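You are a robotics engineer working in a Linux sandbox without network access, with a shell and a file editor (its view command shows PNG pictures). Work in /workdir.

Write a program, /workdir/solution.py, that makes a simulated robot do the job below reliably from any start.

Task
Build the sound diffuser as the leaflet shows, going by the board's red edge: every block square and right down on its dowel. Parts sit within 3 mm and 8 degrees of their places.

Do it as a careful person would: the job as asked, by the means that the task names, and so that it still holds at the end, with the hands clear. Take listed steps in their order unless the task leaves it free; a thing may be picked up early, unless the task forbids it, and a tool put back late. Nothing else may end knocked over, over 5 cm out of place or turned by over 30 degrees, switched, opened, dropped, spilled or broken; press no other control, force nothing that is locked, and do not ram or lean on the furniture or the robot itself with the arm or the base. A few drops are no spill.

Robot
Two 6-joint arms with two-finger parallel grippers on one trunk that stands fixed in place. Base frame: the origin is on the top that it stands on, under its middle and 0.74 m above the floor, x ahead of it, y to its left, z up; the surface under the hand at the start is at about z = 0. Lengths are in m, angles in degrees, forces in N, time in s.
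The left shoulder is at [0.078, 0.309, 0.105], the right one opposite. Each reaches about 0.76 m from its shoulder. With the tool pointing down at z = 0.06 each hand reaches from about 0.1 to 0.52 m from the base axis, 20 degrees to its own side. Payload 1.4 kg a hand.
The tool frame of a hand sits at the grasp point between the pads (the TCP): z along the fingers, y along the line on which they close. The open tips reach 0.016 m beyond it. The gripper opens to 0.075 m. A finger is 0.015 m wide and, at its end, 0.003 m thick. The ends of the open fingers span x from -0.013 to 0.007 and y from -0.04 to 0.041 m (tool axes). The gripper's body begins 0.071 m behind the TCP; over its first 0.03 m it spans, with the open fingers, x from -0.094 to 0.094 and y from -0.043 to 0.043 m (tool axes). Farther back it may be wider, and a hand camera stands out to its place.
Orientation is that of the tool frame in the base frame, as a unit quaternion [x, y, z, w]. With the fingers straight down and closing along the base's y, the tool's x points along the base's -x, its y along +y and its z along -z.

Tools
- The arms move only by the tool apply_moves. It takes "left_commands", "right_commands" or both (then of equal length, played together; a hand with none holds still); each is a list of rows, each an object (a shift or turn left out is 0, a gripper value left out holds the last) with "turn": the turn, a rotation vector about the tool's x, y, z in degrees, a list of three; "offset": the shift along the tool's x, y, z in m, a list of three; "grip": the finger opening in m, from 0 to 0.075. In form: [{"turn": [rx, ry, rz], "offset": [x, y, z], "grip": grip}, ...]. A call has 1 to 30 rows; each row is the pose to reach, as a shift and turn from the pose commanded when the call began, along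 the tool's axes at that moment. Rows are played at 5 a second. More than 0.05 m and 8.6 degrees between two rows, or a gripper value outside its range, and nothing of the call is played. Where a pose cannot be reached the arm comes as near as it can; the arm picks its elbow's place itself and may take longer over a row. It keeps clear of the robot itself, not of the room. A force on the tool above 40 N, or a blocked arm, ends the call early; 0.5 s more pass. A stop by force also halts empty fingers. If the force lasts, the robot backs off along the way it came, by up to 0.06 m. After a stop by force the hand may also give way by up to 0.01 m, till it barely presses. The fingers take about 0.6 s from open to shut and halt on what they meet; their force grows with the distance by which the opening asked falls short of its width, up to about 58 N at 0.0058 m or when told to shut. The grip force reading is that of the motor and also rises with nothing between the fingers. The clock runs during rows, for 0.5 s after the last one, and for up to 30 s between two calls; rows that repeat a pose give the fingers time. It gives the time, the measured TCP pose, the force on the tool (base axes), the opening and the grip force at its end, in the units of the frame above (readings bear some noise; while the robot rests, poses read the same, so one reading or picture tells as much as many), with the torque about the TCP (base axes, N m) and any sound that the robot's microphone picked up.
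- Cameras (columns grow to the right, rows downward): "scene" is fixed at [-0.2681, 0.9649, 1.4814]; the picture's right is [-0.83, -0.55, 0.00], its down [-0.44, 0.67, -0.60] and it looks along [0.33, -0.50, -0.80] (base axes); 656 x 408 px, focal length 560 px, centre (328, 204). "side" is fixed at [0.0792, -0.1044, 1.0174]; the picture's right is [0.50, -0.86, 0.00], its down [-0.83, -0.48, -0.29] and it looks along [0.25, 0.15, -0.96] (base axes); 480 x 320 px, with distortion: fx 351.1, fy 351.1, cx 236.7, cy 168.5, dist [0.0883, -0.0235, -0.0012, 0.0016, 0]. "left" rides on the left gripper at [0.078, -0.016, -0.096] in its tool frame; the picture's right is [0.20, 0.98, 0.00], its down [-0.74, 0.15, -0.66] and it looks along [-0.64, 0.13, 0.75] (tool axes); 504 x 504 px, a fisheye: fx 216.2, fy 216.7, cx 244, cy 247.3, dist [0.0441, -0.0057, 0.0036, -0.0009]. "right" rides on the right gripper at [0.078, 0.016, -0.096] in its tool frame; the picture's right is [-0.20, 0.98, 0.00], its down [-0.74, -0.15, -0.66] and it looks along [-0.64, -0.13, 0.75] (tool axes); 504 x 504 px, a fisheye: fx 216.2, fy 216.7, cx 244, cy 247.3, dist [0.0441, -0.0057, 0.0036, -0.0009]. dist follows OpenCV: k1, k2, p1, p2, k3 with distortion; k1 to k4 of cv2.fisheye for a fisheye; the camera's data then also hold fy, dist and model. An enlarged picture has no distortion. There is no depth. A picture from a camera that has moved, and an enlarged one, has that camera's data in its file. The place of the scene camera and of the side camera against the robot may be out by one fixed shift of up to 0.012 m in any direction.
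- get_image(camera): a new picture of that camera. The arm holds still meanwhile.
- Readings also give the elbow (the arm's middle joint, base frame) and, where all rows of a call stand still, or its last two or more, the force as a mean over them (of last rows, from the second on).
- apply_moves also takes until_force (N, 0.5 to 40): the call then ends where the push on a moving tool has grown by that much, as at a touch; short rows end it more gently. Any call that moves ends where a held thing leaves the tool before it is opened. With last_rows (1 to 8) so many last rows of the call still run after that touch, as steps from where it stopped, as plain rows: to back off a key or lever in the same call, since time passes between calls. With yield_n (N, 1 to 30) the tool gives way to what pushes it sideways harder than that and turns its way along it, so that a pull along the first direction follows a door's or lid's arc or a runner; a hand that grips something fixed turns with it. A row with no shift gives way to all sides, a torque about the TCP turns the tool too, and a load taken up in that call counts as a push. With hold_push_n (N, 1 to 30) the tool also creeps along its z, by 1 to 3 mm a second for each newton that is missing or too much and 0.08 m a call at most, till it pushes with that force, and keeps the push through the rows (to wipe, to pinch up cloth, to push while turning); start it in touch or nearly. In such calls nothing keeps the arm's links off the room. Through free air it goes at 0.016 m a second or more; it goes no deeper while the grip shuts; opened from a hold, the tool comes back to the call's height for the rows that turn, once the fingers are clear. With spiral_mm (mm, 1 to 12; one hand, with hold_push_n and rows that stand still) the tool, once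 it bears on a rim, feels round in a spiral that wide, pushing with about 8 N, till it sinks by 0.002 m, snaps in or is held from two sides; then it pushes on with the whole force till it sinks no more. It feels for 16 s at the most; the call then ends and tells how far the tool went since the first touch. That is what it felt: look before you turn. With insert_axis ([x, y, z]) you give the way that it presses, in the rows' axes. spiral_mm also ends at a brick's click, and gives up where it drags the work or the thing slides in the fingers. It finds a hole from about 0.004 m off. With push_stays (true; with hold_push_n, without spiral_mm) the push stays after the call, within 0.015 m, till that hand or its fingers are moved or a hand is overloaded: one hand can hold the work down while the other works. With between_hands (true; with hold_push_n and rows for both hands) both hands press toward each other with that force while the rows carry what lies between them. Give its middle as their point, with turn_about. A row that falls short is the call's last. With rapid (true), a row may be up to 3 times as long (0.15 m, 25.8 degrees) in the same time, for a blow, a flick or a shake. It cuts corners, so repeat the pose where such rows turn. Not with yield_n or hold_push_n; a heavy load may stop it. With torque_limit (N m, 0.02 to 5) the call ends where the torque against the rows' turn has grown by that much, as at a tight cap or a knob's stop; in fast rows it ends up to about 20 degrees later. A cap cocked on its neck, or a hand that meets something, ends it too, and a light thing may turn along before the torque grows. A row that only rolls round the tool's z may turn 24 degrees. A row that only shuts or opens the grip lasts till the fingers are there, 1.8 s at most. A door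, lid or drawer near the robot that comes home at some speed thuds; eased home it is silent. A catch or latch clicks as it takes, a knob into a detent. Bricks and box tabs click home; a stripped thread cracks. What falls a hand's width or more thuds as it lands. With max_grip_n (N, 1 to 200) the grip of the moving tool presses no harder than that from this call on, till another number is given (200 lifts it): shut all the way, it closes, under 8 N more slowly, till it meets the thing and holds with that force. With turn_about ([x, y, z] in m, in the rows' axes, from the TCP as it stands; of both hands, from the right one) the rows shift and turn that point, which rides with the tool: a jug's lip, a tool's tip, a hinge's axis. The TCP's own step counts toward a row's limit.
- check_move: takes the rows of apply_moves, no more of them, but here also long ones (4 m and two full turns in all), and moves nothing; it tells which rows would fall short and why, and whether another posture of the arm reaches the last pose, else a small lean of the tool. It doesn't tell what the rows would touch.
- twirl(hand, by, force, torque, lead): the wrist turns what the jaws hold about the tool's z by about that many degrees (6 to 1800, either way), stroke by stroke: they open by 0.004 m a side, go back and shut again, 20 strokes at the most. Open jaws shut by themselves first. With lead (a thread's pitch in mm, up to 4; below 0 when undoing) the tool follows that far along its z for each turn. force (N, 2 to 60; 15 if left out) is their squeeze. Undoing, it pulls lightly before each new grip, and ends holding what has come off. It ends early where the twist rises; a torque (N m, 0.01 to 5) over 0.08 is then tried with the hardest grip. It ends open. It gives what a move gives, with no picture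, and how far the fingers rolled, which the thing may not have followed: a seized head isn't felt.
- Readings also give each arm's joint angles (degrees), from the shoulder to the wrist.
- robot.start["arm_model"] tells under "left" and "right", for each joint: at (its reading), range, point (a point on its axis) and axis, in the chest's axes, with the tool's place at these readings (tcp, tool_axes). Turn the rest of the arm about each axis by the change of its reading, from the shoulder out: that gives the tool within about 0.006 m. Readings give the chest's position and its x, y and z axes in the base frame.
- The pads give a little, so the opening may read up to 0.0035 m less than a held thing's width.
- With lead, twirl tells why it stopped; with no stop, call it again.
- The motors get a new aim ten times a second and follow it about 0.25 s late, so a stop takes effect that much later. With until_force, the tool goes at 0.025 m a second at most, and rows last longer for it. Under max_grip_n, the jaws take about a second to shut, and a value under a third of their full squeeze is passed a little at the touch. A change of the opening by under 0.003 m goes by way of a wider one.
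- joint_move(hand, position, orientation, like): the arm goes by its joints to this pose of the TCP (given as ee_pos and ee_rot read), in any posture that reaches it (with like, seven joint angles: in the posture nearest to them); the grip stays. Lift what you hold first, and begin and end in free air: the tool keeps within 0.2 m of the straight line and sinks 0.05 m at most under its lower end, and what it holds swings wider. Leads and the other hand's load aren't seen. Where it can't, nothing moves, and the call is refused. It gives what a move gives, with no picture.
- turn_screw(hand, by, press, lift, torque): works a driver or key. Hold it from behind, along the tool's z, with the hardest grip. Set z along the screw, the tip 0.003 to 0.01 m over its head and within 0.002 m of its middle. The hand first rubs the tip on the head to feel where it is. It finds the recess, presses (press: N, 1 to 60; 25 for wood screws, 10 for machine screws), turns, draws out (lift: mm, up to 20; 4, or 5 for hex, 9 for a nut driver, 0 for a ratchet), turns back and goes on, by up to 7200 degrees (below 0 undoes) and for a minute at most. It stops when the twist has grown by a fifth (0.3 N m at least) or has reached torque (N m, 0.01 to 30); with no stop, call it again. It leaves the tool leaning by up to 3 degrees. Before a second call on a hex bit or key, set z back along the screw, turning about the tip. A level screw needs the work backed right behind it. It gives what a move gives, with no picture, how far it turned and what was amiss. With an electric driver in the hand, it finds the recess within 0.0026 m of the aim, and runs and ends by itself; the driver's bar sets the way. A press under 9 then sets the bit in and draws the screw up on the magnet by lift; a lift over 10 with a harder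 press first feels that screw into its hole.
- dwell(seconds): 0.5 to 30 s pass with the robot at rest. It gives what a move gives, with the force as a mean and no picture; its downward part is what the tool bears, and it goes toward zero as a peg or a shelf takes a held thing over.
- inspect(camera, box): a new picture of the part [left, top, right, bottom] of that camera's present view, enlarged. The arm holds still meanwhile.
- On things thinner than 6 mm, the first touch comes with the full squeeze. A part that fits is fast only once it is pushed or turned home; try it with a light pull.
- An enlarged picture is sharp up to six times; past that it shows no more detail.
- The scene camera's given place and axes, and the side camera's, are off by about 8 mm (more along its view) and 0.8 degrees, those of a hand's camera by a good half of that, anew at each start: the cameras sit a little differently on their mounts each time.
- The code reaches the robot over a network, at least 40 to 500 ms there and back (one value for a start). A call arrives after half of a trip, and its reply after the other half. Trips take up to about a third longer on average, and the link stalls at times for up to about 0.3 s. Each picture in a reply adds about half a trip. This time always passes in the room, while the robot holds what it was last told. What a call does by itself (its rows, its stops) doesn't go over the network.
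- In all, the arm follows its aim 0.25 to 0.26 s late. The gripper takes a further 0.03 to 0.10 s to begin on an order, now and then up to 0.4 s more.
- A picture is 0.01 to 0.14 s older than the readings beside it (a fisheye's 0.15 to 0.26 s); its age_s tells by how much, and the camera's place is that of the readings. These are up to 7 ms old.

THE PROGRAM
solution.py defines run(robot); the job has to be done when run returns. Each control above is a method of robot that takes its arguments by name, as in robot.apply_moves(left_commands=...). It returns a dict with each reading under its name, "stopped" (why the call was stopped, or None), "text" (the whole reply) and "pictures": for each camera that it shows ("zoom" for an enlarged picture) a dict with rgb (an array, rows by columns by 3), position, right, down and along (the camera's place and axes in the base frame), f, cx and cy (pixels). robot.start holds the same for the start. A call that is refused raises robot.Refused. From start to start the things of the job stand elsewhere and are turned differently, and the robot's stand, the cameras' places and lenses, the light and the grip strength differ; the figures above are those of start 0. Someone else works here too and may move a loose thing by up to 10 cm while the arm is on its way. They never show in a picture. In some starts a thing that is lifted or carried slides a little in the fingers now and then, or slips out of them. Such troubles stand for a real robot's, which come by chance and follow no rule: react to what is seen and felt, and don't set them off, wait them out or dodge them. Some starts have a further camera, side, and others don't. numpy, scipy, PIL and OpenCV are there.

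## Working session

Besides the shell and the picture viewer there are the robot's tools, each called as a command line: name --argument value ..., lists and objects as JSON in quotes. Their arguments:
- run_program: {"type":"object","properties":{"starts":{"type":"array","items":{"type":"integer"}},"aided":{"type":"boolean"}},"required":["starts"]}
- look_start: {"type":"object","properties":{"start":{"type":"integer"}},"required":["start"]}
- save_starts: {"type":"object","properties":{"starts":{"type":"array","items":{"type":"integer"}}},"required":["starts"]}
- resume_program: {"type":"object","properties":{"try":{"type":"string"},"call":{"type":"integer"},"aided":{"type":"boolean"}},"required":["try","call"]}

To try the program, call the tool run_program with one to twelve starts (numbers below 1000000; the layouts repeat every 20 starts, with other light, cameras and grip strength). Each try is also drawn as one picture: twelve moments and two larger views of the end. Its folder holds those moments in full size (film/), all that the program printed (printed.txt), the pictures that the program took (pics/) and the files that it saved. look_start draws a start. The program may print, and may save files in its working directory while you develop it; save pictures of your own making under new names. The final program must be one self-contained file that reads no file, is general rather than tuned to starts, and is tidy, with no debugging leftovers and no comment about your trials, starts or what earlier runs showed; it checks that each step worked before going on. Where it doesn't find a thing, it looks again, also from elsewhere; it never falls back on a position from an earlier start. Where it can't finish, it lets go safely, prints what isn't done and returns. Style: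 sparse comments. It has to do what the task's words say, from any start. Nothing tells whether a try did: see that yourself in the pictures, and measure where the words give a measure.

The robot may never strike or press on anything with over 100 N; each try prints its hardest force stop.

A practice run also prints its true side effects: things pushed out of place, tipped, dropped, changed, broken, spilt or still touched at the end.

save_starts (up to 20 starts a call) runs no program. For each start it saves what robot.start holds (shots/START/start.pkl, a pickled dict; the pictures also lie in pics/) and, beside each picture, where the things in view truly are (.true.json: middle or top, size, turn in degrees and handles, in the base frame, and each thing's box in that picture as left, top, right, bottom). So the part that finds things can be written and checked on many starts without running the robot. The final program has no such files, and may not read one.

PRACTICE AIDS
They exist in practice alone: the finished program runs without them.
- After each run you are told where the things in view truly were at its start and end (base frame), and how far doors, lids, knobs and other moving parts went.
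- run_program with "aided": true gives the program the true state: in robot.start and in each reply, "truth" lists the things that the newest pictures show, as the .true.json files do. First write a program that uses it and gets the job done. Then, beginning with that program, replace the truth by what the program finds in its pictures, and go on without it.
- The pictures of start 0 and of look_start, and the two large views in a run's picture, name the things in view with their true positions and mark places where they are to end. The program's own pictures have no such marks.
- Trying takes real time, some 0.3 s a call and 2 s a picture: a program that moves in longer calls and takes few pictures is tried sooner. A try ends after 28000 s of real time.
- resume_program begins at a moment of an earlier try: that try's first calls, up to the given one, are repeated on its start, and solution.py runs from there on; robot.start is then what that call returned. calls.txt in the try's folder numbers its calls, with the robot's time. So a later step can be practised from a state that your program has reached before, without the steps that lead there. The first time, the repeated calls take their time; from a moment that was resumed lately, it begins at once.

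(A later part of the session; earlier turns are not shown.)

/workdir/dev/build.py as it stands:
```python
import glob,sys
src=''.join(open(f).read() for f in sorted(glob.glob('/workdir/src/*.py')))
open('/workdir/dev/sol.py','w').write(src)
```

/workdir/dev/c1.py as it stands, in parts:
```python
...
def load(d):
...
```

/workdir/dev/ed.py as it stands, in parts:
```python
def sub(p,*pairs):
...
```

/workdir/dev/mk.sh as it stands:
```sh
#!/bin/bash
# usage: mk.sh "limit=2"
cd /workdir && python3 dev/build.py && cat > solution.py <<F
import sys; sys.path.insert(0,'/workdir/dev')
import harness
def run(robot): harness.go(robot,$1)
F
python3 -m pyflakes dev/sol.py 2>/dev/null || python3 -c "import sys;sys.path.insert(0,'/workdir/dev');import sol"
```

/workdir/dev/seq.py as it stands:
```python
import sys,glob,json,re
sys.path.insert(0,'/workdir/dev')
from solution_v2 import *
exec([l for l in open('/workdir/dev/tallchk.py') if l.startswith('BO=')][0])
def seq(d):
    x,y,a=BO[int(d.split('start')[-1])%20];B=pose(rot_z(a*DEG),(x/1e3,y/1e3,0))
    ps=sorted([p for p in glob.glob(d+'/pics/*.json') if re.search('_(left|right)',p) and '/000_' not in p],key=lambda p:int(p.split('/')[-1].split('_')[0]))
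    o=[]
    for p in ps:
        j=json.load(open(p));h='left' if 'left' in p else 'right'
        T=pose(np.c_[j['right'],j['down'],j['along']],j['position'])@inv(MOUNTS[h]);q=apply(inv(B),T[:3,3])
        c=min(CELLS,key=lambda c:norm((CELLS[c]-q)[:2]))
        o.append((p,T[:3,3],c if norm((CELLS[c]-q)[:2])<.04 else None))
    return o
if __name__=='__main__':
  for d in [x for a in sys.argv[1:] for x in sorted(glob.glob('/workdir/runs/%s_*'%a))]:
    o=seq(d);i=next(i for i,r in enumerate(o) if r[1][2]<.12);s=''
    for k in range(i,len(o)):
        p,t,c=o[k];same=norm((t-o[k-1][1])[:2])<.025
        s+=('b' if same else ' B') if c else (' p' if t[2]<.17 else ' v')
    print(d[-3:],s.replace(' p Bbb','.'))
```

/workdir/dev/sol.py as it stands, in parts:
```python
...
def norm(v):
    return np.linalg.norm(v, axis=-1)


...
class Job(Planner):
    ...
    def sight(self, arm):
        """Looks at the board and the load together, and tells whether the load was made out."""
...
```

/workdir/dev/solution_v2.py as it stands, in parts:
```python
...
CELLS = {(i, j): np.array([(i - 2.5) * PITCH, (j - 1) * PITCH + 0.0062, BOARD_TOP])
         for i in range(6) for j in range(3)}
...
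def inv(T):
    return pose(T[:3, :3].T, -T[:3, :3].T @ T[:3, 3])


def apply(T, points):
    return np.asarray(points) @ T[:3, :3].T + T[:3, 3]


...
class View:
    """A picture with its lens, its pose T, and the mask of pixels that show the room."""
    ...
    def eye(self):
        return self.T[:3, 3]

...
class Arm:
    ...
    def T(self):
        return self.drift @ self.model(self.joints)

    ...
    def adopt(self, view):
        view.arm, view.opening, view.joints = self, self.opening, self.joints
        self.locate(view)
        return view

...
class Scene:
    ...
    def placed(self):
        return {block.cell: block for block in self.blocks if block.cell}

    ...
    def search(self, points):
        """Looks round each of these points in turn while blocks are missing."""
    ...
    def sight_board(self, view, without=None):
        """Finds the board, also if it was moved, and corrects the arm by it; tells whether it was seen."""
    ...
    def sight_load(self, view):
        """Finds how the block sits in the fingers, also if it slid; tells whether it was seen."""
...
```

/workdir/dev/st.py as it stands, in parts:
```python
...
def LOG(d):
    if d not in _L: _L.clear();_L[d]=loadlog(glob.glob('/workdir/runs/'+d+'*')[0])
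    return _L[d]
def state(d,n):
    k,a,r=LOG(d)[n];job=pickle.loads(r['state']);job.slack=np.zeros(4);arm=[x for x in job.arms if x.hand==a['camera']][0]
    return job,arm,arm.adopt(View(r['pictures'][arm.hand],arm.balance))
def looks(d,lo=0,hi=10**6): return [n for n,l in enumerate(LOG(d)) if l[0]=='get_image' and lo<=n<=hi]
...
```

```bash
cd /workdir && cat > dev/seqpic.py <<'E'
import sys;sys.path.insert(0,'/workdir/dev')
from seq import *
def sheet(ps,out,n=5,crop=(20,340,90,410)):
    t=[]
    for p in ps:
        im=cv2.imread(p[:-4]+'png')[crop[0]:crop[1],crop[2]:crop[3]]; im=np.clip(im*(215/np.percentile(im,98)),0,255).astype(np.uint8)
        cv2.putText(im,p.split('start')[-1].replace('/pics/',' ')[:-5],(5,18),0,0.55,(0,255,255),2);t.append(im)
    while len(t)%n:t.append(0*t[0])
    cv2.imwrite(out,np.vstack([np.hstack(t[i:i+n]) for i in range(0,len(t),n)]))
if __name__=='__main__':
    o=seq('/workdir/runs/026_start317')
    k=next(k for k in range(len(o)) if all(r[2] and r[2]==o[k][2] for r in o[k:k+8]))
    for r in o[k-1:k+9]: print(r[0][-14:],r[1].round(3),r[2])
    ps=[r[0] for r in o[k-1:k+9]]
    o=seq('/workdir/runs/027_start302'); ps+=[r[0] for r in o if r[2]==(4,2) and r[1][2]<.17][:5]
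    sheet(ps,'/workdir/dev/s317.png')
    o=seq('/workdir/runs/026_start315')
    k=[k for k in range(45,len(o)) if o[k][1][2]>.17 and not o[k][2]][0]
    for r in o[k-1:k+14]: print(r[0][-14:],r[1].round(3),r[2])
    sheet([r[0] for r in o[k-1:k+14]],'/workdir/dev/s315.png')
E
python3 dev/seqpic.py
```

```text
/269_left.json [ 0.37  -0.152  0.136] None
/275_left.json [0.326 0.163 0.204] (2, 1)
/280_left.json [0.331 0.163 0.117] (2, 1)
/283_left.json [0.328 0.164 0.195] (2, 1)
/286_left.json [0.329 0.161 0.116] (2, 1)
/289_left.json [0.327 0.163 0.194] (2, 1)
/292_left.json [0.329 0.162 0.116] (2, 1)
/295_left.json [0.328 0.163 0.195] (2, 1)
/299_left.json [0.329 0.161 0.117] (2, 1)
/304_left.json [0.328 0.163 0.143] (2, 1)
352_right.json [ 0.331 -0.131  0.143] None
362_right.json [ 0.248 -0.086  0.19 ] None
364_right.json [ 0.265 -0.139  0.189] None
366_right.json [ 0.318 -0.159  0.19 ] None
369_right.json [ 0.41  -0.181  0.082] None
375_right.json [ 0.249 -0.166  0.054] None
/382_left.json [ 0.234 -0.175  0.084] None
392_right.json [ 0.204 -0.177  0.19 ] None
394_right.json [ 0.171 -0.22   0.188] None
396_right.json [ 0.226 -0.19   0.19 ] None
/400_left.json [ 0.233 -0.177  0.08 ] None
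/406_left.json [ 0.241 -0.151  0.052] None
/411_left.json [ 0.248 -0.166  0.154] None
/418_left.json [0.216 0.192 0.192] (5, 2)
/421_left.json [0.215 0.191 0.127] (5, 2)
```

View /workdir/dev/s317.png

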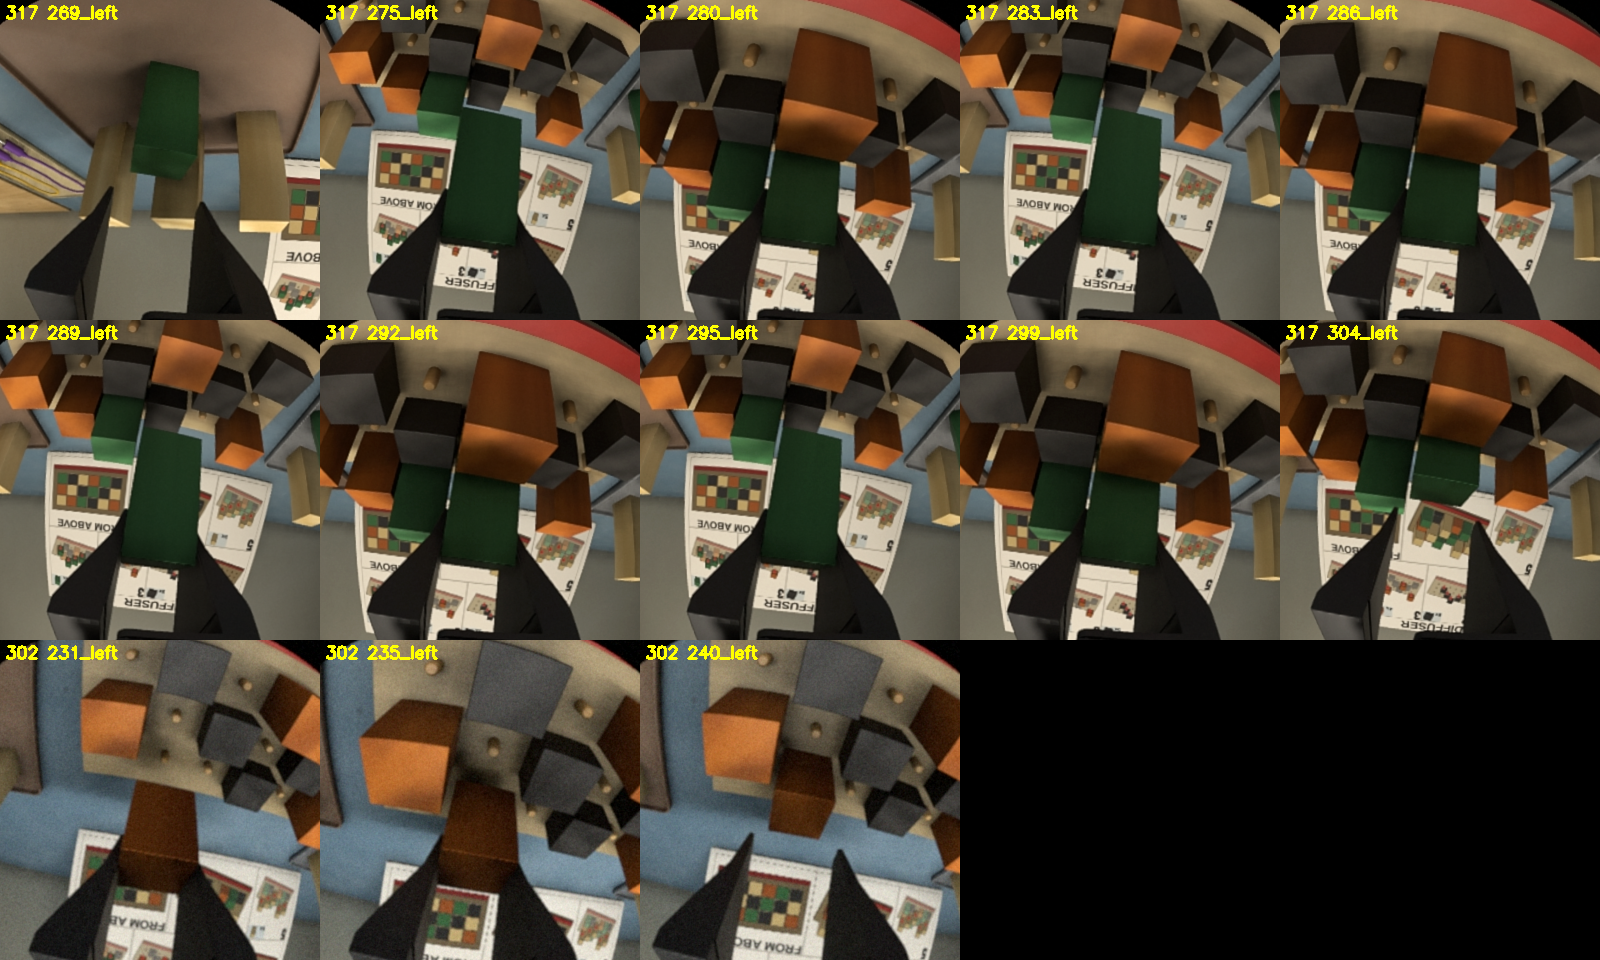

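View /workdir/dev/s315.png

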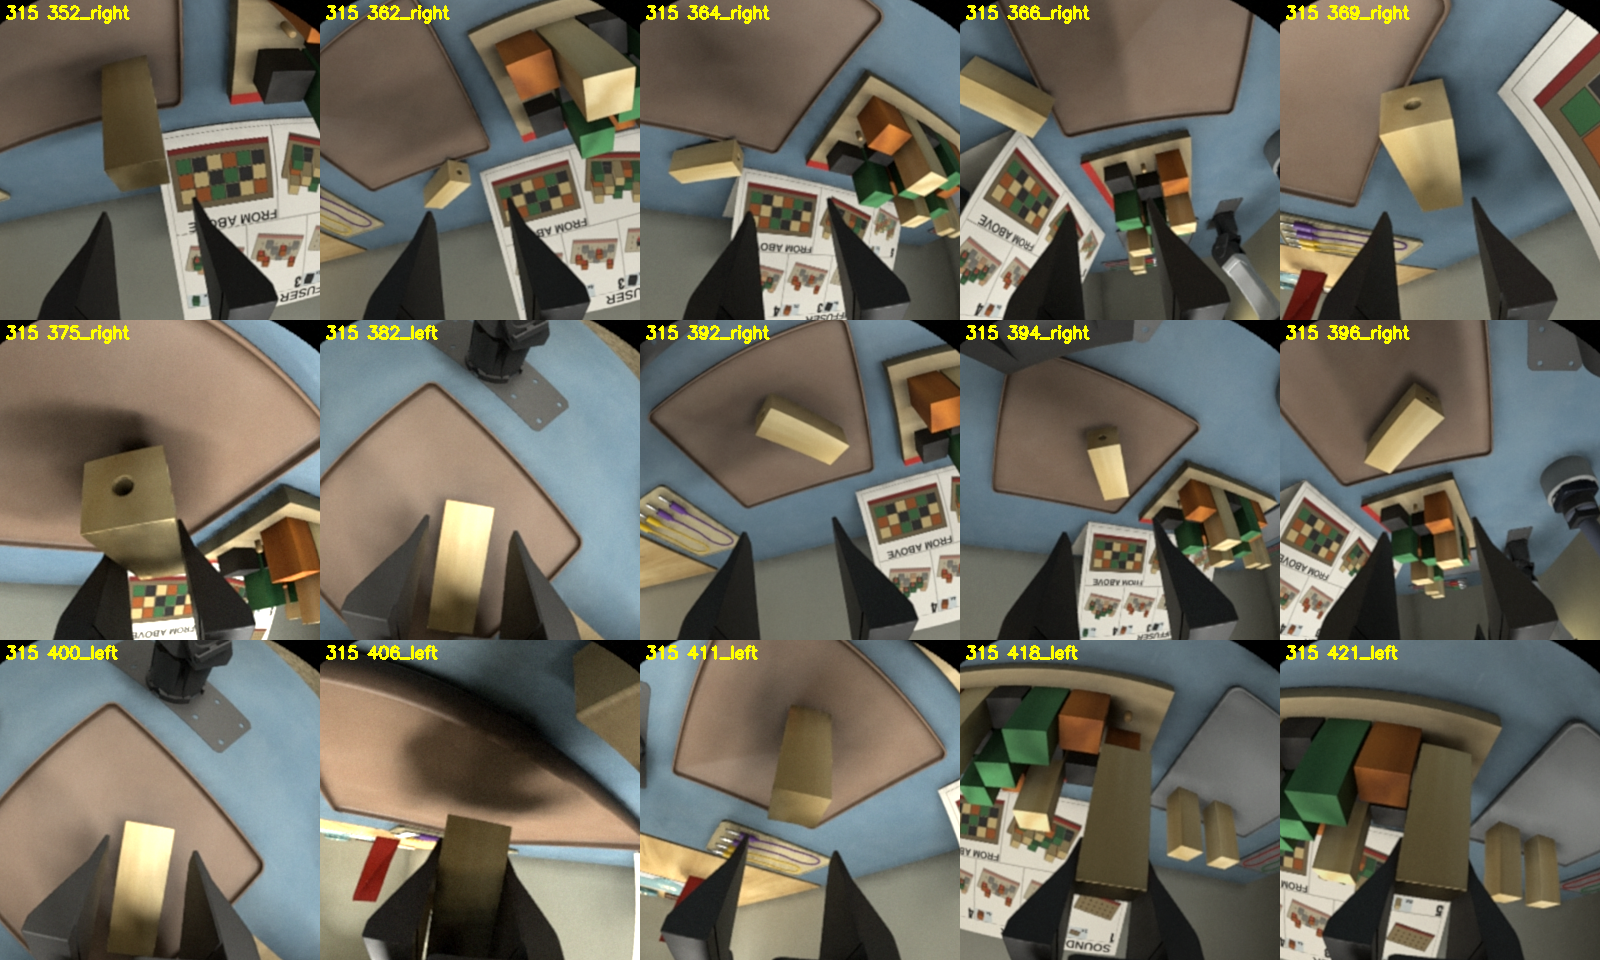

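```bash
cd /workdir && dev/mk.sh "limit=99" && grep -n "" runs/026_start315/calls.txt | sed -n 300,350p | tr '\n' ';'; ls runs/026_start315/pics | grep png | tr '\n' ' ' | cut -c1-2500; cat dev/st.py dev/tr.py dev/harness.py
```

```text
300:300 527.0 s apply_moves;301:301 527.2 s get_image;302:302 528.5 s apply_moves;303:303 531.8 s apply_moves;304:304 531.9 s get_image;305:305 533.0 s apply_moves;306:306 535.0 s apply_moves;307:307 536.1 s apply_moves;308:308 537.5 s apply_moves;309:309 537.7 s get_image;310:310 543.0 s apply_moves;311:311 543.1 s get_image;312:312 544.2 s apply_moves;313:313 546.0 s apply_moves;314:314 547.6 s apply_moves;315:315 548.7 s apply_moves;316:316 551.1 s apply_moves;317:317 552.3 s apply_moves;318:318 553.6 s apply_moves;319:319 556.1 s apply_moves;320:320 556.2 s get_image;321:321 559.0 s apply_moves;322:322 559.1 s get_image;323:323 561.9 s apply_moves;324:324 562.1 s get_image;325:325 576.5 s apply_moves;326:326 576.6 s get_image;327:327 577.6 s apply_moves;328:328 579.3 s apply_moves;329:329 580.8 s apply_moves;330:330 581.9 s apply_moves;331:331 586.0 s apply_moves;332:332 586.2 s get_image;333:333 588.9 s apply_moves;334:334 590.0 s apply_moves;335:335 591.4 s apply_moves;336:336 601.6 s apply_moves;337:337 608.1 s apply_moves;338:338 608.2 s get_image;339:339 609.2 s apply_moves;340:340 610.9 s apply_moves;341:341 612.9 s apply_moves;342:342 614.0 s apply_moves;343:343 616.0 s apply_moves;344:344 617.0 s apply_moves;345:345 618.7 s apply_moves;346:346 625.0 s apply_moves;347:347 627.6 s apply_moves;348:348 627.9 s get_image;349:349 630.7 s apply_moves;350:350 630.8 s get_image;000_left.png 000_right.png 000_scene.png 000_side.png 006_right.png 008_right.png 011_right.png 015_left.png 017_left.png 020_left.png 022_left.png 025_left.png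 026_zoom.png 029_left.png 031_left.png 034_left.png 036_left.png 039_left.png 041_left.png 045_right.png 048_right.png 050_right.png 053_right.png 055_right.png 058_right.png 061_right.png 068_right.png 072_right.png 076_right.png 081_left.png 089_left.png 092_left.png 098_left.png 101_left.png 109_left.png 112_left.png 116_left.png 119_left.png 126_left.png 129_left.png 134_left.png 137_left.png 143_left.png 150_left.png 158_left.png 161_left.png 168_left.png 170_left.png 177_left.png 180_left.png 187_left.png 190_right.png 197_right.png 200_right.png 206_right.png 209_left.png 216_left.png 219_left.png 224_left.png 227_left.png 234_left.png 237_left.png 243_left.png 246_right.png 253_right.png 256_right.png 261_right.png 264_right.png 270_right.png 273_right.png 278_right.png 282_left.png 288_left.png 291_left.png 297_left.png 300_left.png 306_left.png 309_left.png 313_left.png 317_right.png 323_right.png 326_right.png 333_right.png 336_right.png 342_right.png 345_right.png 350_right.png 352_right.png 362_right.png 364_right.png 366_right.png 369_right.png 375_right.png 382_left.png 392_right.png 394_right.png 396_right.png 400_left.png 406_left.png 411_left.png 418_left.png 421_left.png 426_left.png 428_left.png 434_left.png 438_left.png 446_left.png 448_left.png 454_left.png 458_left.png 463_left.png 465_left.png 467_left.png 
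import sys; sys.path.insert(0,'/workdir/dev')
from sol import *
import sol,pickle,glob,time
from rec import loadlog
np.set_printoptions(precision=1,suppress=True,linewidth=200)
_L={}
def LOG(d):
    if d not in _L: _L.clear();_L[d]=loadlog(glob.glob('/workdir/runs/'+d+'*')[0])
    return _L[d]
def state(d,n):
    k,a,r=LOG(d)[n];job=pickle.loads(r['state']);job.slack=np.zeros(4);arm=[x for x in job.arms if x.hand==a['camera']][0]
    return job,arm,arm.adopt(View(r['pictures'][arm.hand],arm.balance))
def looks(d,lo=0,hi=10**6): return [n for n,l in enumerate(LOG(d)) if l[0]=='get_image' and lo<=n<=hi]
def draw(view,sets,box=(110,20,390,300),z=1.6,gain=1.4):
    l,t,r,b=box
    im=cv2.resize(np.clip(view.rgb[t:b,l:r,::-1]*gain,0,255).astype(np.uint8),None,fx=z,fy=z,interpolation=cv2.INTER_CUBIC)
    for m,c in zip(sets,((0,255,255),(255,0,255),(255,255,0),(0,0,255),(255,255,255))):
        for u in view.project(m[:,:3]): cv2.circle(im,tuple((((u-[l,t]+.5)*z-.5)*8).astype(int)),5,c,-1,cv2.LINE_AA,3)
    return im[::-1,::-1]
def save(ims,cols=3):
    ims=list(ims)+[0*ims[0]]*(-len(ims)%cols if len(ims)>cols else 0)
    cv2.imwrite('/workdir/v/m.png',np.vstack([np.hstack(ims[i:i+cols]) for i in range(0,len(ims),cols)]))
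from st import *
d=sys.argv[1];lo,hi=map(int,sys.argv[2:4]);prev=None
for n,(k,a,r) in enumerate(LOG(d)):
    tr=r.get('truth')
    if lo<=n<=hi:
        h='right' if 'right_commands' in a or a.get('camera')=='right' else 'left'
        if h+'_ee_pos' in r: print(n,h[0],len(a.get(h+'_commands',[])),r['t'],(np.array(r[h+'_ee_pos'])*1e3).round(),r[h+'_gripper_width'],r[h+'_finger_force'],r[h+'_force'],(r['stopped'] or '')[:70],[l for l in r['text'].split('\n') if 'thud' in l or 'heard' in l] or '')
        else: print(n,k,[(t['name'][:5],t['centre'],t['yaw']) for t in tr or [] if prev is not None and not any(norm(np.subtract(t['centre'],p))<.0015 for p in prev)])
    if tr: prev=(prev or [])+[t['centre'] for t in tr]
import pickle,time,traceback,numpy as np
from rec import loadlog
class Stop(BaseException): pass
class Rec:
    """logs calls; may replay a prefix from an earlier log"""
    def __init__(s,robot,prefix=None,write=True):
        s._r=robot;s._p=prefix or [];s.n=0;s.start=prefix[0][2] if prefix else robot.start
        s.Refused=robot.Refused if robot else type('Refused',(Exception,),{})
        s._f=open('log.pkl','wb') if write else None;s._dump(('start',{},s.start));s.last=s.start;s.t=0
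    def __reduce__(s): return (dict,())
    def _dump(s,x):
        if s._f: pickle.dump(x,s._f);s._f.flush()
    def __getattr__(s,n):
        if n.startswith('_'): raise AttributeError(n)
        def f(**k):
            s.n+=1
            if s.n<len(s._p):
                m,a,r=s._p[s.n]
                if m!=n or set(x for x in a if 'commands' in x)!=set(x for x in k if 'commands' in x): raise Stop('replay differs at %d: %s vs %s'%(s.n,m,n))
            elif s._r is None: raise Stop('end of log')
            else:
                t0=time.time()
                try: r=getattr(s._r,n)(**k);r['real']=time.time()-t0
                except s.Refused as e: r={'refused':str(e)}
            if n=='get_image' and 'job' in s.__dict__: r['state']=pickle.dumps(s.job)
            s._dump((n,k,r))
            if 'refused' in r: raise s.Refused(r['refused'])
            s.last=r;s.t=r.get('t',s.t);return r
        return f
def go(robot,limit=99,resume=None,hook=None,**over):
    import sol
    np.set_printoptions(suppress=True,linewidth=200)
    sol.LIMIT=limit;open('sol_used.txt','w').write(open(sol.__file__).read())
    for k,v in over.items(): setattr(sol,k,v)
    t0=time.time();c0=time.process_time()
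    r=Rec(robot,loadlog('/workdir/runs/'+resume[0])[:resume[1]+1] if resume else None)
    import contextlib,sys,re
    if hook: __import__('hooks').install(hook,r)
    with open('dbg.txt','w',buffering=1) as f, contextlib.redirect_stdout(f):
        try: sol.run(r)
        except Exception: traceback.print_exc(file=sys.stdout);print('CRASH')
        except Stop as e: print('CRASH stop',e)
    L=open('dbg.txt').read().split('\n')
    print('\n'.join([l[:130] for l in L if re.search('TROUBLE|CRASH|Not done|not clear|HOOK',l) and 'on its way' not in l][:16]))
    print('placed',len(r.job.placed()))
    print('calls',r.n,'sim',r.t,'real',round(time.time()-t0),'cpu',round(time.process_time()-c0),'MB',__import__('resource').getrusage(0).ru_maxrss//1024)
```

run_program --starts '[315,317,314,306]' --aided true

```text
start 315: the program ran to its end; ended at 677 s after 385 calls; force stops 0; side effects: none; picture: runs/028_start315/film.png
truly, at the start (base frame, m): diffuser board middle [0.274, 0.094, 0.018], turned 96.0 degrees; short diffuser block middle [0.193, 0.48, 0.019], turned 36.0 degrees; short diffuser block middle [0.185, -0.127, 0.019], turned -92.0 degrees; short diffuser block middle [0.184, 0.395, 0.019], turned -94.0 degrees; short diffuser block middle [0.186, -0.203, 0.019], turned -93.0 degrees; short diffuser block middle [0.188, 0.322, 0.019], turned -87.0 degrees; medium diffuser block middle [0.184, -0.275, 0.032], turned -91.0 degrees; medium diffuser block middle [0.262, 0.478, 0.032], turned 76.0 degrees; medium diffuser block middle [0.262, -0.128, 0.032], turned -94.0 degrees; medium diffuser block middle [0.26, 0.394, 0.032], turned -92.0 degrees; long diffuser block middle [0.26, -0.204, 0.044], turned -95.0 degrees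; long diffuser block middle [0.257, 0.321, 0.044], turned -90.0 degrees; long diffuser block middle [0.257, -0.275, 0.044], turned -92.0 degrees; long diffuser block middle [0.331, 0.467, 0.044], turned -93.0 degrees; tall diffuser block middle [0.333, -0.131, 0.057], turned -88.0 degrees; tall diffuser block middle [0.331, 0.396, 0.057], turned -88.0 degrees
truly, at the end (base frame, m): diffuser board middle [0.274, 0.094, 0.018], turned 96.0 degrees; short diffuser block middle [0.303, 0.159, 0.036], turned 6.0 degrees; short diffuser block middle [0.275, 0.033, 0.036], turned -84.0 degrees; short diffuser block middle [0.32, -0.004, 0.036], turned 97.0 degrees; short diffuser block middle [0.23, 0.069, 0.036], turned 6.0 degrees; short diffuser block middle [0.266, 0.114, 0.036], turned 97.0 degrees; medium diffuser block middle [0.239, -0.013, 0.049], turned -83.0 degrees; medium diffuser block middle [0.312, 0.078, 0.049], turned -83.0 degrees; medium diffuser block middle [0.221, 0.151, 0.049], turned 6.0 degrees; medium diffuser block middle [0.258, 0.195, 0.049], turned -84.0 degrees; long diffuser block middle [0.316, 0.037, 0.061], turned 6.0 degrees; long diffuser block middle [0.298, 0.2, 0.061], turned -84.0 degrees; long diffuser block middle [0.226, 0.11, 0.061], turned -83.0 degrees; long diffuser block middle [0.271, 0.073, 0.061], turned -84.0 degrees; tall diffuser block middle [0.307, 0.119, 0.074], turned 6.0 degrees; tall diffuser block middle [0.262, 0.155, 0.074], turned -84.0 degrees
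  TROUBLE Trouble('a block is not where it was') call 207
placed 18
calls 385 sim 677.2 real 838 cpu 74 MB 265

start 317: the program ran to its end; ended at 592 s after 346 calls; force stops 0; side effects: none; picture: runs/028_start317/film.png
truly, at the start (base frame, m): diffuser board middle [0.32, 0.15, 0.018], turned -98.0 degrees; short diffuser block middle [0.287, 0.517, 0.019], turned -90.0 degrees; short diffuser block middle [0.294, -0.064, 0.019], turned -93.0 degrees; short diffuser block middle [0.284, 0.445, 0.019], turned -94.0 degrees; short diffuser block middle [0.294, -0.14, 0.019], turned -94.0 degrees; short diffuser block middle [0.288, 0.372, 0.019], turned -87.0 degrees; medium diffuser block middle [0.29, -0.212, 0.032], turned -92.0 degrees; medium diffuser block middle [0.357, 0.517, 0.032], turned -90.0 degrees; medium diffuser block middle [0.375, -0.052, 0.032], turned 112.0 degrees; medium diffuser block middle [0.36, 0.444, 0.032], turned -92.0 degrees; long diffuser block middle [0.378, -0.14, 0.044], turned 60.0 degrees; long diffuser block middle [0.354, 0.356, 0.044], turned 129.0 degrees; long diffuser block middle [0.363, -0.213, 0.044], turned -93.0 degrees; long diffuser block middle [0.425, 0.529, 0.044], turned 147.0 degrees; tall diffuser block middle [0.441, -0.071, 0.057], turned -89.0 degrees; tall diffuser block middle [0.431, 0.446, 0.057], turned -88.0 degrees
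truly, at the end (base frame, m): diffuser board middle [0.32, 0.15, 0.018], turned -98.0 degrees; short diffuser block middle [0.277, 0.094, 0.036], turned 172.0 degrees; short diffuser block middle [0.335, 0.21, 0.036], turned -6.0 degrees; short diffuser block middle [0.324, 0.129, 0.036], turned -98.0 degrees; short diffuser block middle [0.301, 0.256, 0.036], turned -9.0 degrees; short diffuser block middle [0.37, 0.163, 0.036], turned -98.0 degrees; medium diffuser block middle [0.311, 0.048, 0.049], turned -8.0 degrees; medium diffuser block middle [0.358, 0.083, 0.049], turned -98.0 degrees; medium diffuser block middle [0.289, 0.176, 0.049], turned 172.0 degrees; medium diffuser block middle [0.382, 0.245, 0.049], turned -98.0 degrees; long diffuser block middle [0.33, 0.17, 0.061], turned 82.0 degrees; long diffuser block middle [0.271, 0.054, 0.061], turned 81.0 degrees; long diffuser block middle [0.364, 0.123, 0.061], turned -8.0 degrees; long diffuser block middle [0.295, 0.216, 0.061], turned 82.0 degrees; tall diffuser block middle [0.317, 0.089, 0.074], turned -8.0 degrees; tall diffuser block middle [0.376, 0.204, 0.074], turned -98.0 degrees

placed 18
calls 346 sim 591.8 real 733 cpu 63 MB 267

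start 314: the program ran to its end; ended at 714 s after 412 calls; force stops 0; side effects: none; picture: runs/028_start314/film.png
truly, at the start (base frame, m): diffuser board middle [0.305, 0.19, 0.018], turned 180.0 degrees; short diffuser block middle [0.287, 0.517, 0.019], turned -90.0 degrees; short diffuser block middle [0.285, -0.067, 0.019], turned -93.0 degrees; short diffuser block middle [0.284, 0.445, 0.019], turned -94.0 degrees; short diffuser block middle [0.284, -0.143, 0.019], turned -95.0 degrees; short diffuser block middle [0.288, 0.372, 0.019], turned -87.0 degrees; medium diffuser block middle [0.28, -0.215, 0.032], turned -93.0 degrees; medium diffuser block middle [0.357, 0.517, 0.032], turned -90.0 degrees; medium diffuser block middle [0.361, -0.07, 0.032], turned -96.0 degrees; medium diffuser block middle [0.36, 0.444, 0.032], turned -92.0 degrees; long diffuser block middle [0.358, -0.145, 0.044], turned -96.0 degrees; long diffuser block middle [0.357, 0.371, 0.044], turned -90.0 degrees; long diffuser block middle [0.352, -0.216, 0.044], turned -94.0 degrees; long diffuser block middle [0.431, 0.517, 0.044], turned -93.0 degrees; tall diffuser block middle [0.432, -0.075, 0.057], turned -90.0 degrees; tall diffuser block middle [0.431, 0.446, 0.057], turned -88.0 degrees
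truly, at the end (base frame, m): diffuser board middle [0.305, 0.189, 0.018], turned 180.0 degrees; short diffuser block middle [0.285, 0.184, 0.036], turned -90.0 degrees; short diffuser block middle [0.408, 0.223, 0.036], turned 0.0 degrees; short diffuser block middle [0.244, 0.225, 0.036], turned -90.0 degrees; short diffuser block middle [0.325, 0.142, 0.036], turned 2.0 degrees; short diffuser block middle [0.367, 0.183, 0.036], turned -90.0 degrees; medium diffuser block middle [0.203, 0.184, 0.049], turned -1.0 degrees; medium diffuser block middle [0.408, 0.142, 0.049], turned -90.0 degrees; medium diffuser block middle [0.244, 0.143, 0.049], turned 0.0 degrees; medium diffuser block middle [0.326, 0.225, 0.049], turned -90.0 degrees; long diffuser block middle [0.285, 0.142, 0.061], turned 0.0 degrees; long diffuser block middle [0.367, 0.224, 0.061], turned -90.0 degrees; long diffuser block middle [0.203, 0.225, 0.061], turned 0.0 degrees; long diffuser block middle [0.326, 0.184, 0.061], turned -90.0 degrees; tall diffuser block middle [0.244, 0.184, 0.074], turned -1.0 degrees; tall diffuser block middle [0.285, 0.225, 0.074], turned -90.0 degrees

placed 18
calls 412 sim 713.5 real 917 cpu 68 MB 259

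start 306: the program ran to its end; ended at 571 s after 366 calls; force stops 0; side effects: none; picture: runs/028_start306/film.png
truly, at the start (base frame, m): diffuser board middle [0.308, 0.157, 0.018], turned -100.0 degrees; short diffuser block middle [0.287, 0.517, 0.019], turned -90.0 degrees; short diffuser block middle [0.284, -0.071, 0.019], turned -91.0 degrees; short diffuser block middle [0.284, 0.445, 0.019], turned -94.0 degrees; short diffuser block middle [0.287, -0.147, 0.019], turned -92.0 degrees; short diffuser block middle [0.288, 0.372, 0.019], turned -87.0 degrees; medium diffuser block middle [0.284, -0.232, 0.032], turned -123.0 degrees; medium diffuser block middle [0.357, 0.517, 0.032], turned -90.0 degrees; medium diffuser block middle [0.361, -0.071, 0.032], turned -93.0 degrees; medium diffuser block middle [0.36, 0.444, 0.032], turned -92.0 degrees; long diffuser block middle [0.36, -0.147, 0.044], turned -94.0 degrees; long diffuser block middle [0.357, 0.371, 0.044], turned -90.0 degrees; long diffuser block middle [0.358, -0.218, 0.044], turned -91.0 degrees; long diffuser block middle [0.431, 0.517, 0.044], turned -93.0 degrees; tall diffuser block middle [0.432, -0.073, 0.057], turned -88.0 degrees; tall diffuser block middle [0.431, 0.446, 0.057], turned -88.0 degrees
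truly, at the end (base frame, m): diffuser board middle [0.308, 0.157, 0.018], turned -100.0 degrees; short diffuser block middle [0.311, 0.136, 0.036], turned 170.0 degrees; short diffuser block middle [0.292, 0.264, 0.036], turned -10.0 degrees; short diffuser block middle [0.358, 0.169, 0.036], turned -100.0 degrees; short diffuser block middle [0.263, 0.103, 0.036], turned -9.0 degrees; short diffuser block middle [0.325, 0.217, 0.036], turned -101.0 degrees; medium diffuser block middle [0.297, 0.055, 0.049], turned -100.0 degrees; medium diffuser block middle [0.344, 0.089, 0.049], turned -99.0 degrees; medium diffuser block middle [0.372, 0.25, 0.049], turned -100.0 degrees; medium diffuser block middle [0.277, 0.183, 0.049], turned -99.0 degrees; long diffuser block middle [0.257, 0.062, 0.061], turned -9.0 degrees; long diffuser block middle [0.318, 0.177, 0.061], turned -100.0 degrees; long diffuser block middle [0.351, 0.129, 0.061], turned -10.0 degrees; long diffuser block middle [0.284, 0.224, 0.061], turned -100.0 degrees; tall diffuser block middle [0.332, 0.258, 0.074], turned -10.0 degrees; tall diffuser block middle [0.304, 0.096, 0.074], turned -100.0 degrees

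placed 18
calls 366 sim 570.5 real 736 cpu 62 MB 270
```

```bash
cd /workdir && cat > solution.py <<'E'
import sys; sys.path.insert(0,'/workdir/dev')
import harness
def run(robot):
    print('\n'.join(l for l in robot.start['text'].split('\n') if not l.startswith('left') and 'chest' not in l)[:900])
    robot.get_image(camera='right'); robot.get_image(camera='side')
E
python3 - <<'E'
import glob,re
rows=[];tot=0
for f in sorted(glob.glob('/workdir/runs/02[3-8]*/dbg.txt')):
    L=open(f).read().split('\n')
    for i,l in enumerate(L):
        if l.startswith('    between'):
            tot+=1
            seg=[x for x in L[i+1:i+5] if x.startswith('    load')]
            if len(seg)>1 and 'again' in seg[1]:
                v=[float(x) for x in re.findall(r'-?\d+\.?\d*',seg[1].split('[')[1])];u=[float(x) for x in re.findall(r'-?\d+\.?\d*',seg[0].split('[')[1])]
                if max(abs(a-b) for a,b in zip(u,v))>1.0:
                    nxt=next(x for x in L[i+1:] if x.startswith('    home') or x.startswith('    hover'))
                    print(f.split('/')[3],seg[0].strip(),'|',seg[1].strip()[11:],'|',nxt.strip()[:30])
print(tot)
E
```

```text
023_start113 load 0.69/69 [-1.2  0.5  0.   0.2  0.4  0. ] | 1.00/66 0.34 [ 0.4  0.3 -4.4  0.2 -0.  -0. ] | home     [ 0.6 -0.3 -0.8] [-0.
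023_start116 load 0.71/39 [-1.4 -0.7  0.6 -0.1  0.1  0.1] | 0.74/41 0.02 [-2.5 -0.9  0.9 -0.1  0.6  0.1] | home     [-1.6  0.  -0.3] [-0.
023_start117 load 0.82/62 [-0.1  0.  -0.2 -0.1 -0.2  0.1] | 1.00/62 0.18 [-0.3  0.  -0.4 -0.  -2.4  0.1] | home     [-0.7 -0.3 -0.7] [ 0.
024_start123 load 0.85/52 [-0.1  0.  -0.1  0.  -0.1 -0. ] | 1.00/43 0.04 [0.3 0.  1.3 0.1 3.7 0. ] | home     [-0.7  1.4  0.4] [ 0.
024_start128 load 0.82/54 [ 0.9  0.1 -1.1 -0.1  0.4  0.1] | 0.87/54 0.05 [ 1.   0.1 -1.4 -0.1  1.7  0.1] | home     [-0.1  0.4 -1.2] [ 0.
024_start158 load 0.79/50 [ 0.1 -0.6  0.8  0.3 -0.1  0. ] | 0.85/50 0.03 [ 0.2 -0.9  1.3  1.5 -0.  -0. ] | home     [-0.9  0.1 -0.7] [ 0.
025_start207 load 0.68/57 [ 0.  -0.2  1.1 -0.1 -0.2 -0. ] | 1.00/39 0.17 [ 0.  -0.2  2.2  1.4 -0.1 -0. ] | home     [ 1.7  0.8 -0. ] [-0.
025_start215 load 0.68/52 [ 0.   0.1 -0.3  0.2 -0.1  0.1] | 0.84/50 0.09 [ 0.3 -2.1  2.6  3.7 -0.1  0. ] | home     [-0.6  0.5  1.7] [-0.
025_start218 load 0.73/50 [ 0.1 -0.6  0.8  0.2 -0.1  0.1] | 0.89/50 0.12 [ 0.2 -1.3  1.6  1.5 -0.1  0. ] | home     [-1.7 -0.3 -0.8] [-0.
025_start218 load 0.89/44 [-0.1 -0.1  0.  -0.1 -0.   0. ] | 1.00/41 0.05 [-3.7  1.3 17.4 -0.   1.  -0.2] | hover    [ 2.9  6.3 91.5] [-0.
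025_start220 load 0.82/29 [-0.  -0.1  0.1  0.   0.   0. ] | 0.88/29 0.02 [-0.3 -0.   0.5 -0.1  1.2  0. ] | home     [ 0.3 -0.7 -0.3] [-0.
025_start224 load 0.78/58 [-0.6 -0.   0.2 -0.3  0.2  0.1] | 0.84/67 0.02 [-1.8 -0.6  2.6  0.2 -2.8  0.1] | home     [-0.2  0.2  1.6] [ 0.
028_start306 load 0.84/58 [-0.   0.1  0.2  0.   0.  -0.1] | 0.99/57 0.11 [-0.2  0.8 -0.8  3.5  0.   0. ] | home     [-0.6  0.3  0. ] [-0.
028_start315 load 0.70/50 [ 0.1 -0.2 -0.   0.  -0.1  0.1] | 0.85/50 0.11 [ 0.6 -2.5  2.8  3.9  0.   0. ] | home     [-1.4  0.9  1.9] [-0.
541
```

resume_program --try "026_start315" --call 316 --aided true

```text
start 315: the program ran to its end; ended at 552 s after 2 calls; force stops 0; side effects: none; picture: runs/029_start315/film.png
truly, at the start (base frame, m): diffuser board middle [0.274, 0.094, 0.018], turned 96.0 degrees; short diffuser block middle [0.193, 0.48, 0.019], turned 36.0 degrees; short diffuser block middle [0.185, -0.127, 0.019], turned -92.0 degrees; short diffuser block middle [0.184, 0.395, 0.019], turned -94.0 degrees; short diffuser block middle [0.186, -0.203, 0.019], turned -93.0 degrees; short diffuser block middle [0.188, 0.322, 0.019], turned -87.0 degrees; medium diffuser block middle [0.184, -0.275, 0.032], turned -91.0 degrees; medium diffuser block middle [0.262, 0.478, 0.032], turned 76.0 degrees; medium diffuser block middle [0.262, -0.128, 0.032], turned -94.0 degrees; medium diffuser block middle [0.26, 0.394, 0.032], turned -92.0 degrees; long diffuser block middle [0.26, -0.204, 0.044], turned -95.0 degrees; long diffuser block middle [0.257, 0.321, 0.044], turned -90.0 degrees; long diffuser block middle [0.257, -0.275, 0.044], turned -92.0 degrees; long diffuser block middle [0.331, 0.467, 0.044],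 turned -93.0 degrees; tall diffuser block middle [0.333, -0.131, 0.057], turned -88.0 degrees; tall diffuser block middle [0.331, 0.396, 0.057], turned -88.0 degrees
truly, at the end (base frame, m): diffuser board middle [0.274, 0.094, 0.018], turned 96.0 degrees; short diffuser block middle [0.302, 0.159, 0.036], turned 6.0 degrees; short diffuser block middle [0.275, 0.032, 0.036], turned -84.0 degrees; short diffuser block middle [0.32, -0.004, 0.036], turned 97.0 degrees; short diffuser block middle [0.23, 0.069, 0.036], turned 6.0 degrees; short diffuser block middle [0.266, 0.114, 0.036], turned 97.0 degrees; medium diffuser block middle [0.239, -0.013, 0.049], turned -83.0 degrees; medium diffuser block middle [0.312, 0.078, 0.049], turned -84.0 degrees; medium diffuser block middle [0.221, 0.151, 0.049], turned 6.0 degrees; medium diffuser block middle [0.257, 0.196, 0.049], turned -84.0 degrees; long diffuser block middle [0.316, 0.037, 0.061], turned 6.0 degrees; long diffuser block middle [0.298, 0.2, 0.061], turned -83.0 degrees; long diffuser block middle [0.226, 0.11, 0.061], turned -84.0 degrees; long diffuser block middle [0.271, 0.073, 0.061], turned -174.0 degrees; tall diffuser block middle [0.414, -0.184, 0.026], turned -143.0 degrees; tall diffuser block middle [0.331, 0.396, 0.057], turned -88.0 degrees
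t: 551.1
right_ee_pos: [0.3187, -0.0961, 0.1902]
right_ee_rot: [-0.315, 0.913, 0.053, 0.254]
right_force: [2.2, 2.9, 1.7]
right_torque: [0.01, -0.02, 0.02]
right_gripper_width: 0.0
right_finger_force: 38.7
right_joint angles: [40.5, -3.9, 0.0, 95.8, 58.4, 94.7, 1.2]
right_elbow: [0.0611, -0.2989, 0.3681]
right joints allow a turn about the tool's z of: [120.0, -120.0]
stopped in row 9 (right hand): the held thing left the tool; the commanded pose is now the measured one
```

```bash
cd /workdir && cp dev/solution_v2.py solution.py && grep -n "long" runs/028_start317/dbg.txt; cat > dev/r317.py <<'E'
from st import *
import json,re
n0=int(re.search(r'\(2, 1\).*call (\d+)',open('/workdir/runs/028_start317/dbg.txt').read())[1])
n=looks('028_start317',n0+1)[1]
job,arm,view=state('028_start317',n)
print(arm.hand,sorted(job.placed()))
M=inv(arm.read)@View(LOG('028_start317')[n][2]['pictures'][arm.hand]).T
for k in (275,280,283,286,289,292,295,299):
    p='/workdir/runs/026_start317/pics/%d_left.'%k
    j=json.load(open(p+'json'));j['rgb']=cv2.imread(p+'png')[...,::-1];v=View(j,arm.balance)
    arm.read=v.T@inv(M)
    if k in(275,283,289,295): arm.drift=np.eye(4)
    arm.adopt(v);print(k);job.sight_board(v);job.sight_load(v)
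    print('    foot',(apply(arm.T@arm.hold,[0,0,-.04])-apply(job.board,CELLS[2,1]))*1e3)
E
cd dev && python3 r317.py; grep -n "" ../runs/026_start317/calls.txt | sed -n 238,272p | cut -d: -f2 | tr '\n' ';'
```

```text
18:    STOP left stopped in row 7 (left hand): the force on the tool changed by as much as was asked; the commanded pose now lies on the row's line, as far along as the tool got
34:    STOP left stopped in row 7 (left hand): the force on the tool changed by as much as was asked; the commanded pose now lies on the row's line, as far along as the tool got
50:    STOP left stopped in row 7 (left hand): the force on the tool changed by as much as was asked; the commanded pose now lies on the row's line, as far along as the tool got
124:    STOP left stopped in row 7 (left hand): the force on the tool changed by as much as was asked; the commanded pose now lies on the row's line, as far along as the tool got
143:right long [ 0.37  -0.205  0.044] 0 38 (3, 2) 84 38 merit 0.80 friction 2.7 call 192
157:left long [ 0.382 -0.131  0.045] -28 38 (2, 1) -6 38 merit 0.80 friction 2.3 call 208
170:    STOP left stopped in row 7 (left hand): the force on the tool changed by as much as was asked; the commanded pose now lies on the row's line, as far along as the tool got
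175:left long [0.34  0.364 0.044] 41 20 (5, 0) -6 20 merit 0.92 friction 2.8 call 226
189:left long [0.411 0.544 0.041] 59 20 (1, 0) -6 20 merit 0.77 friction 2.8 call 242
200:    STOP left stopped in row 7 (left hand): the force on the tool changed by as much as was asked; the commanded pose now lies on the row's line, as far along as the tool got
left [(0, 0), (0, 2), (1, 1), (2, 0), (2, 2), (3, 1), (3, 2), (4, 0), (4, 2), (5, 1)]
275
    board 0.99/402 [-1.3 -1.7 -0.  -0.  -0.1  0.1]
    load 0.84/79 [0.1 2.4 2.1 0.1 0.1 0. ]
    load again 0.84/79 0.00 [0.1 2.4 2.1 0.1 0.1 0. ]
    foot [ -3.6  -1.5 107.3]
280
    board 0.98/537 [-0.4 -1.4 -0.1  0.1  0.1 -0.1]
    load 0.67/42 [ 0.  -0.   0.3  0.1  0.1  0. ]
    load again 1.00/17 0.05 [ 0.   0.1 10.  -0.  -0.  -0. ]
    foot [ 3.2 -0.1 29.8]
283
    board 0.99/424 [ 1.6  0.6 -0.  -0.  -0.1 -0.2]
    load 0.67/48 [ 0.   0.1 -1.  -0.   0.1 -0. ]
    load again 0.80/79 0.30 [ 0.   0.2 -9.9  0.3  0.  -0.1]
    foot [ 0.2  1.2 98.2]
286
    board 0.98/534 [-0.5 -0.  -0.6  0.1  0.1  0.1]
    load 0.65/40 [ 0.  -0.2  0.1  0.1  0.1  0. ]
    load again 1.00/15 0.05 [ 0.  -0.2 10.  -0.2  0.  -0. ]
    foot [ 1.3 -0.6 29.7]
289
    board 0.97/426 [-0.3  0.3  0.  -0.  -0.1  0.1]
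    load 0.67/48 [ 0.  -0.   0.3 -0.   0.   0. ]
    load again 0.82/79 0.31 [-0.   0.3 -9.9  0.4  0.1 -0. ]
    foot [-0.7  0.1 97.5]
292
    board 0.98/536 [-0.7 -0.9 -0.   0.2  0.1  0.1]
    load 0.66/41 [-0.  -0.3  0.1  0.1  0.1  0. ]
    load again 1.00/15 0.04 [ 0.  -0.5  9.7  0.2  0.   0. ]
    foot [ 1.7 -0.7 29. ]
295
    board 0.96/426 [ 1.3  0.9  0.2  0.  -0.1 -0.2]
    load 0.66/46 [ 0.   0.1  0.3 -0.   0.1  0. ]
    load again 0.83/78 0.35 [-0.   0.5 -9.7  0.   0.1 -0. ]
    foot [-0.7  0.7 98.1]
299
    board 0.99/517 [-0.3 -1.2 -0.1  0.1  0.1 -0. ]
    load 0.66/41 [-0.2  0.1  0.1  0.   0.1  0. ]
    load again 0.66/41 0.03 [-0.  -0.2  0.   0.   0.1  0. ]
    foot [ 1.7 -1.1 20. ]
238 412.1 s get_image;239 413.6 s apply_moves;240 414.5 s apply_moves;241 417.8 s apply_moves;242 417.9 s get_image;243 420.2 s apply_moves;244 421.7 s apply_moves;245 421.8 s get_image;246 423.1 s apply_moves;247 426.6 s apply_moves;248 426.7 s get_image;249 429.0 s apply_moves;250 430.5 s apply_moves;251 430.6 s get_image;252 431.9 s apply_moves;253 435.1 s apply_moves;254 435.3 s get_image;255 437.6 s apply_moves;256 439.1 s apply_moves;257 439.2 s get_image;258 440.5 s apply_moves;259 444.0 s apply_moves;260 444.1 s get_image;261 445.4 s apply_moves;262 447.5 s apply_moves;263 448.6 s apply_moves;264 450.0 s apply_moves;265 450.2 s get_image;266 454.3 s apply_moves;267 454.4 s get_image;268 455.4 s apply_moves;269 457.3 s apply_moves;270 458.9 s apply_moves;271 460.0 s apply_moves;272 464.6 s apply_moves;
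```

```bash
cd /workdir && cat dev/ed.py | head -20 && python3 - <<'E'
import sys;sys.path.insert(0,'/workdir/dev')
from ed import sub
sub('4','    def sight_load(self, view):','    def sight_load(self, view, slide_cost=3):',
    '- 3 * norm(slide[:3]) - 0.12','- slide_cost * norm(slide[:3]) - 0.12')
sub('5','    def sight(self, arm):','    def sight(self, arm, **options):',
    '        return self.sight_load(view)\n','        return self.sight_load(view, **options)\n',
    '            self.sight(arm)\n            return offset','            # The neighbours hide its foot here, so it takes better evidence to believe in a slide.\n            self.sight(arm, slide_cost=15)\n            return offset')
E
dev/mk.sh "limit=99"; sed -i 's/job.sight_load(v)$/job.sight_load(v,3 if k in(275,283,289,295) else 15)/' dev/r317.py; (cd dev; python3 r317.py | grep "foot"); cat > solution.py <<'E'
import sys; sys.path.insert(0,'/workdir/dev')
import harness
def run(robot):
    print('\n'.join(l for l in robot.start['text'].split('\n') if not l.startswith('right') and 'chest' not in l)[:900])
    robot.get_image(camera='left')
E
```

```text
def sub(p,*pairs):
    p='/workdir/src/'+[f for f in __import__('os').listdir('/workdir/src') if f.startswith(str(p))][0];s=open(p).read()
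    for a,b in zip(pairs[::2],pairs[1::2]):
        if isinstance(a,tuple):
            assert s.count(a[0])==1,(s.count(a[0]),a[0]);i=s.index(a[0]);j=s.index(a[1],i+1) if a[1] else len(s);s=s[:i]+b+s[j:]
        else:
            assert s.count(a)==1,(s.count(a),a);s=s.replace(a,b)
    open(p,'w').write(s)
    foot [ -3.6  -1.5 107.3]
    foot [ 3.3 -0.1 20.1]
    foot [ 0.2  1.1 98.2]
    foot [ 1.1 -0.6 19.8]
    foot [-0.5  0.1 97.5]
    foot [ 1.3 -0.7 19.4]
    foot [-0.7  0.7 98.1]
    foot [ 1.7 -1.1 20. ]
```

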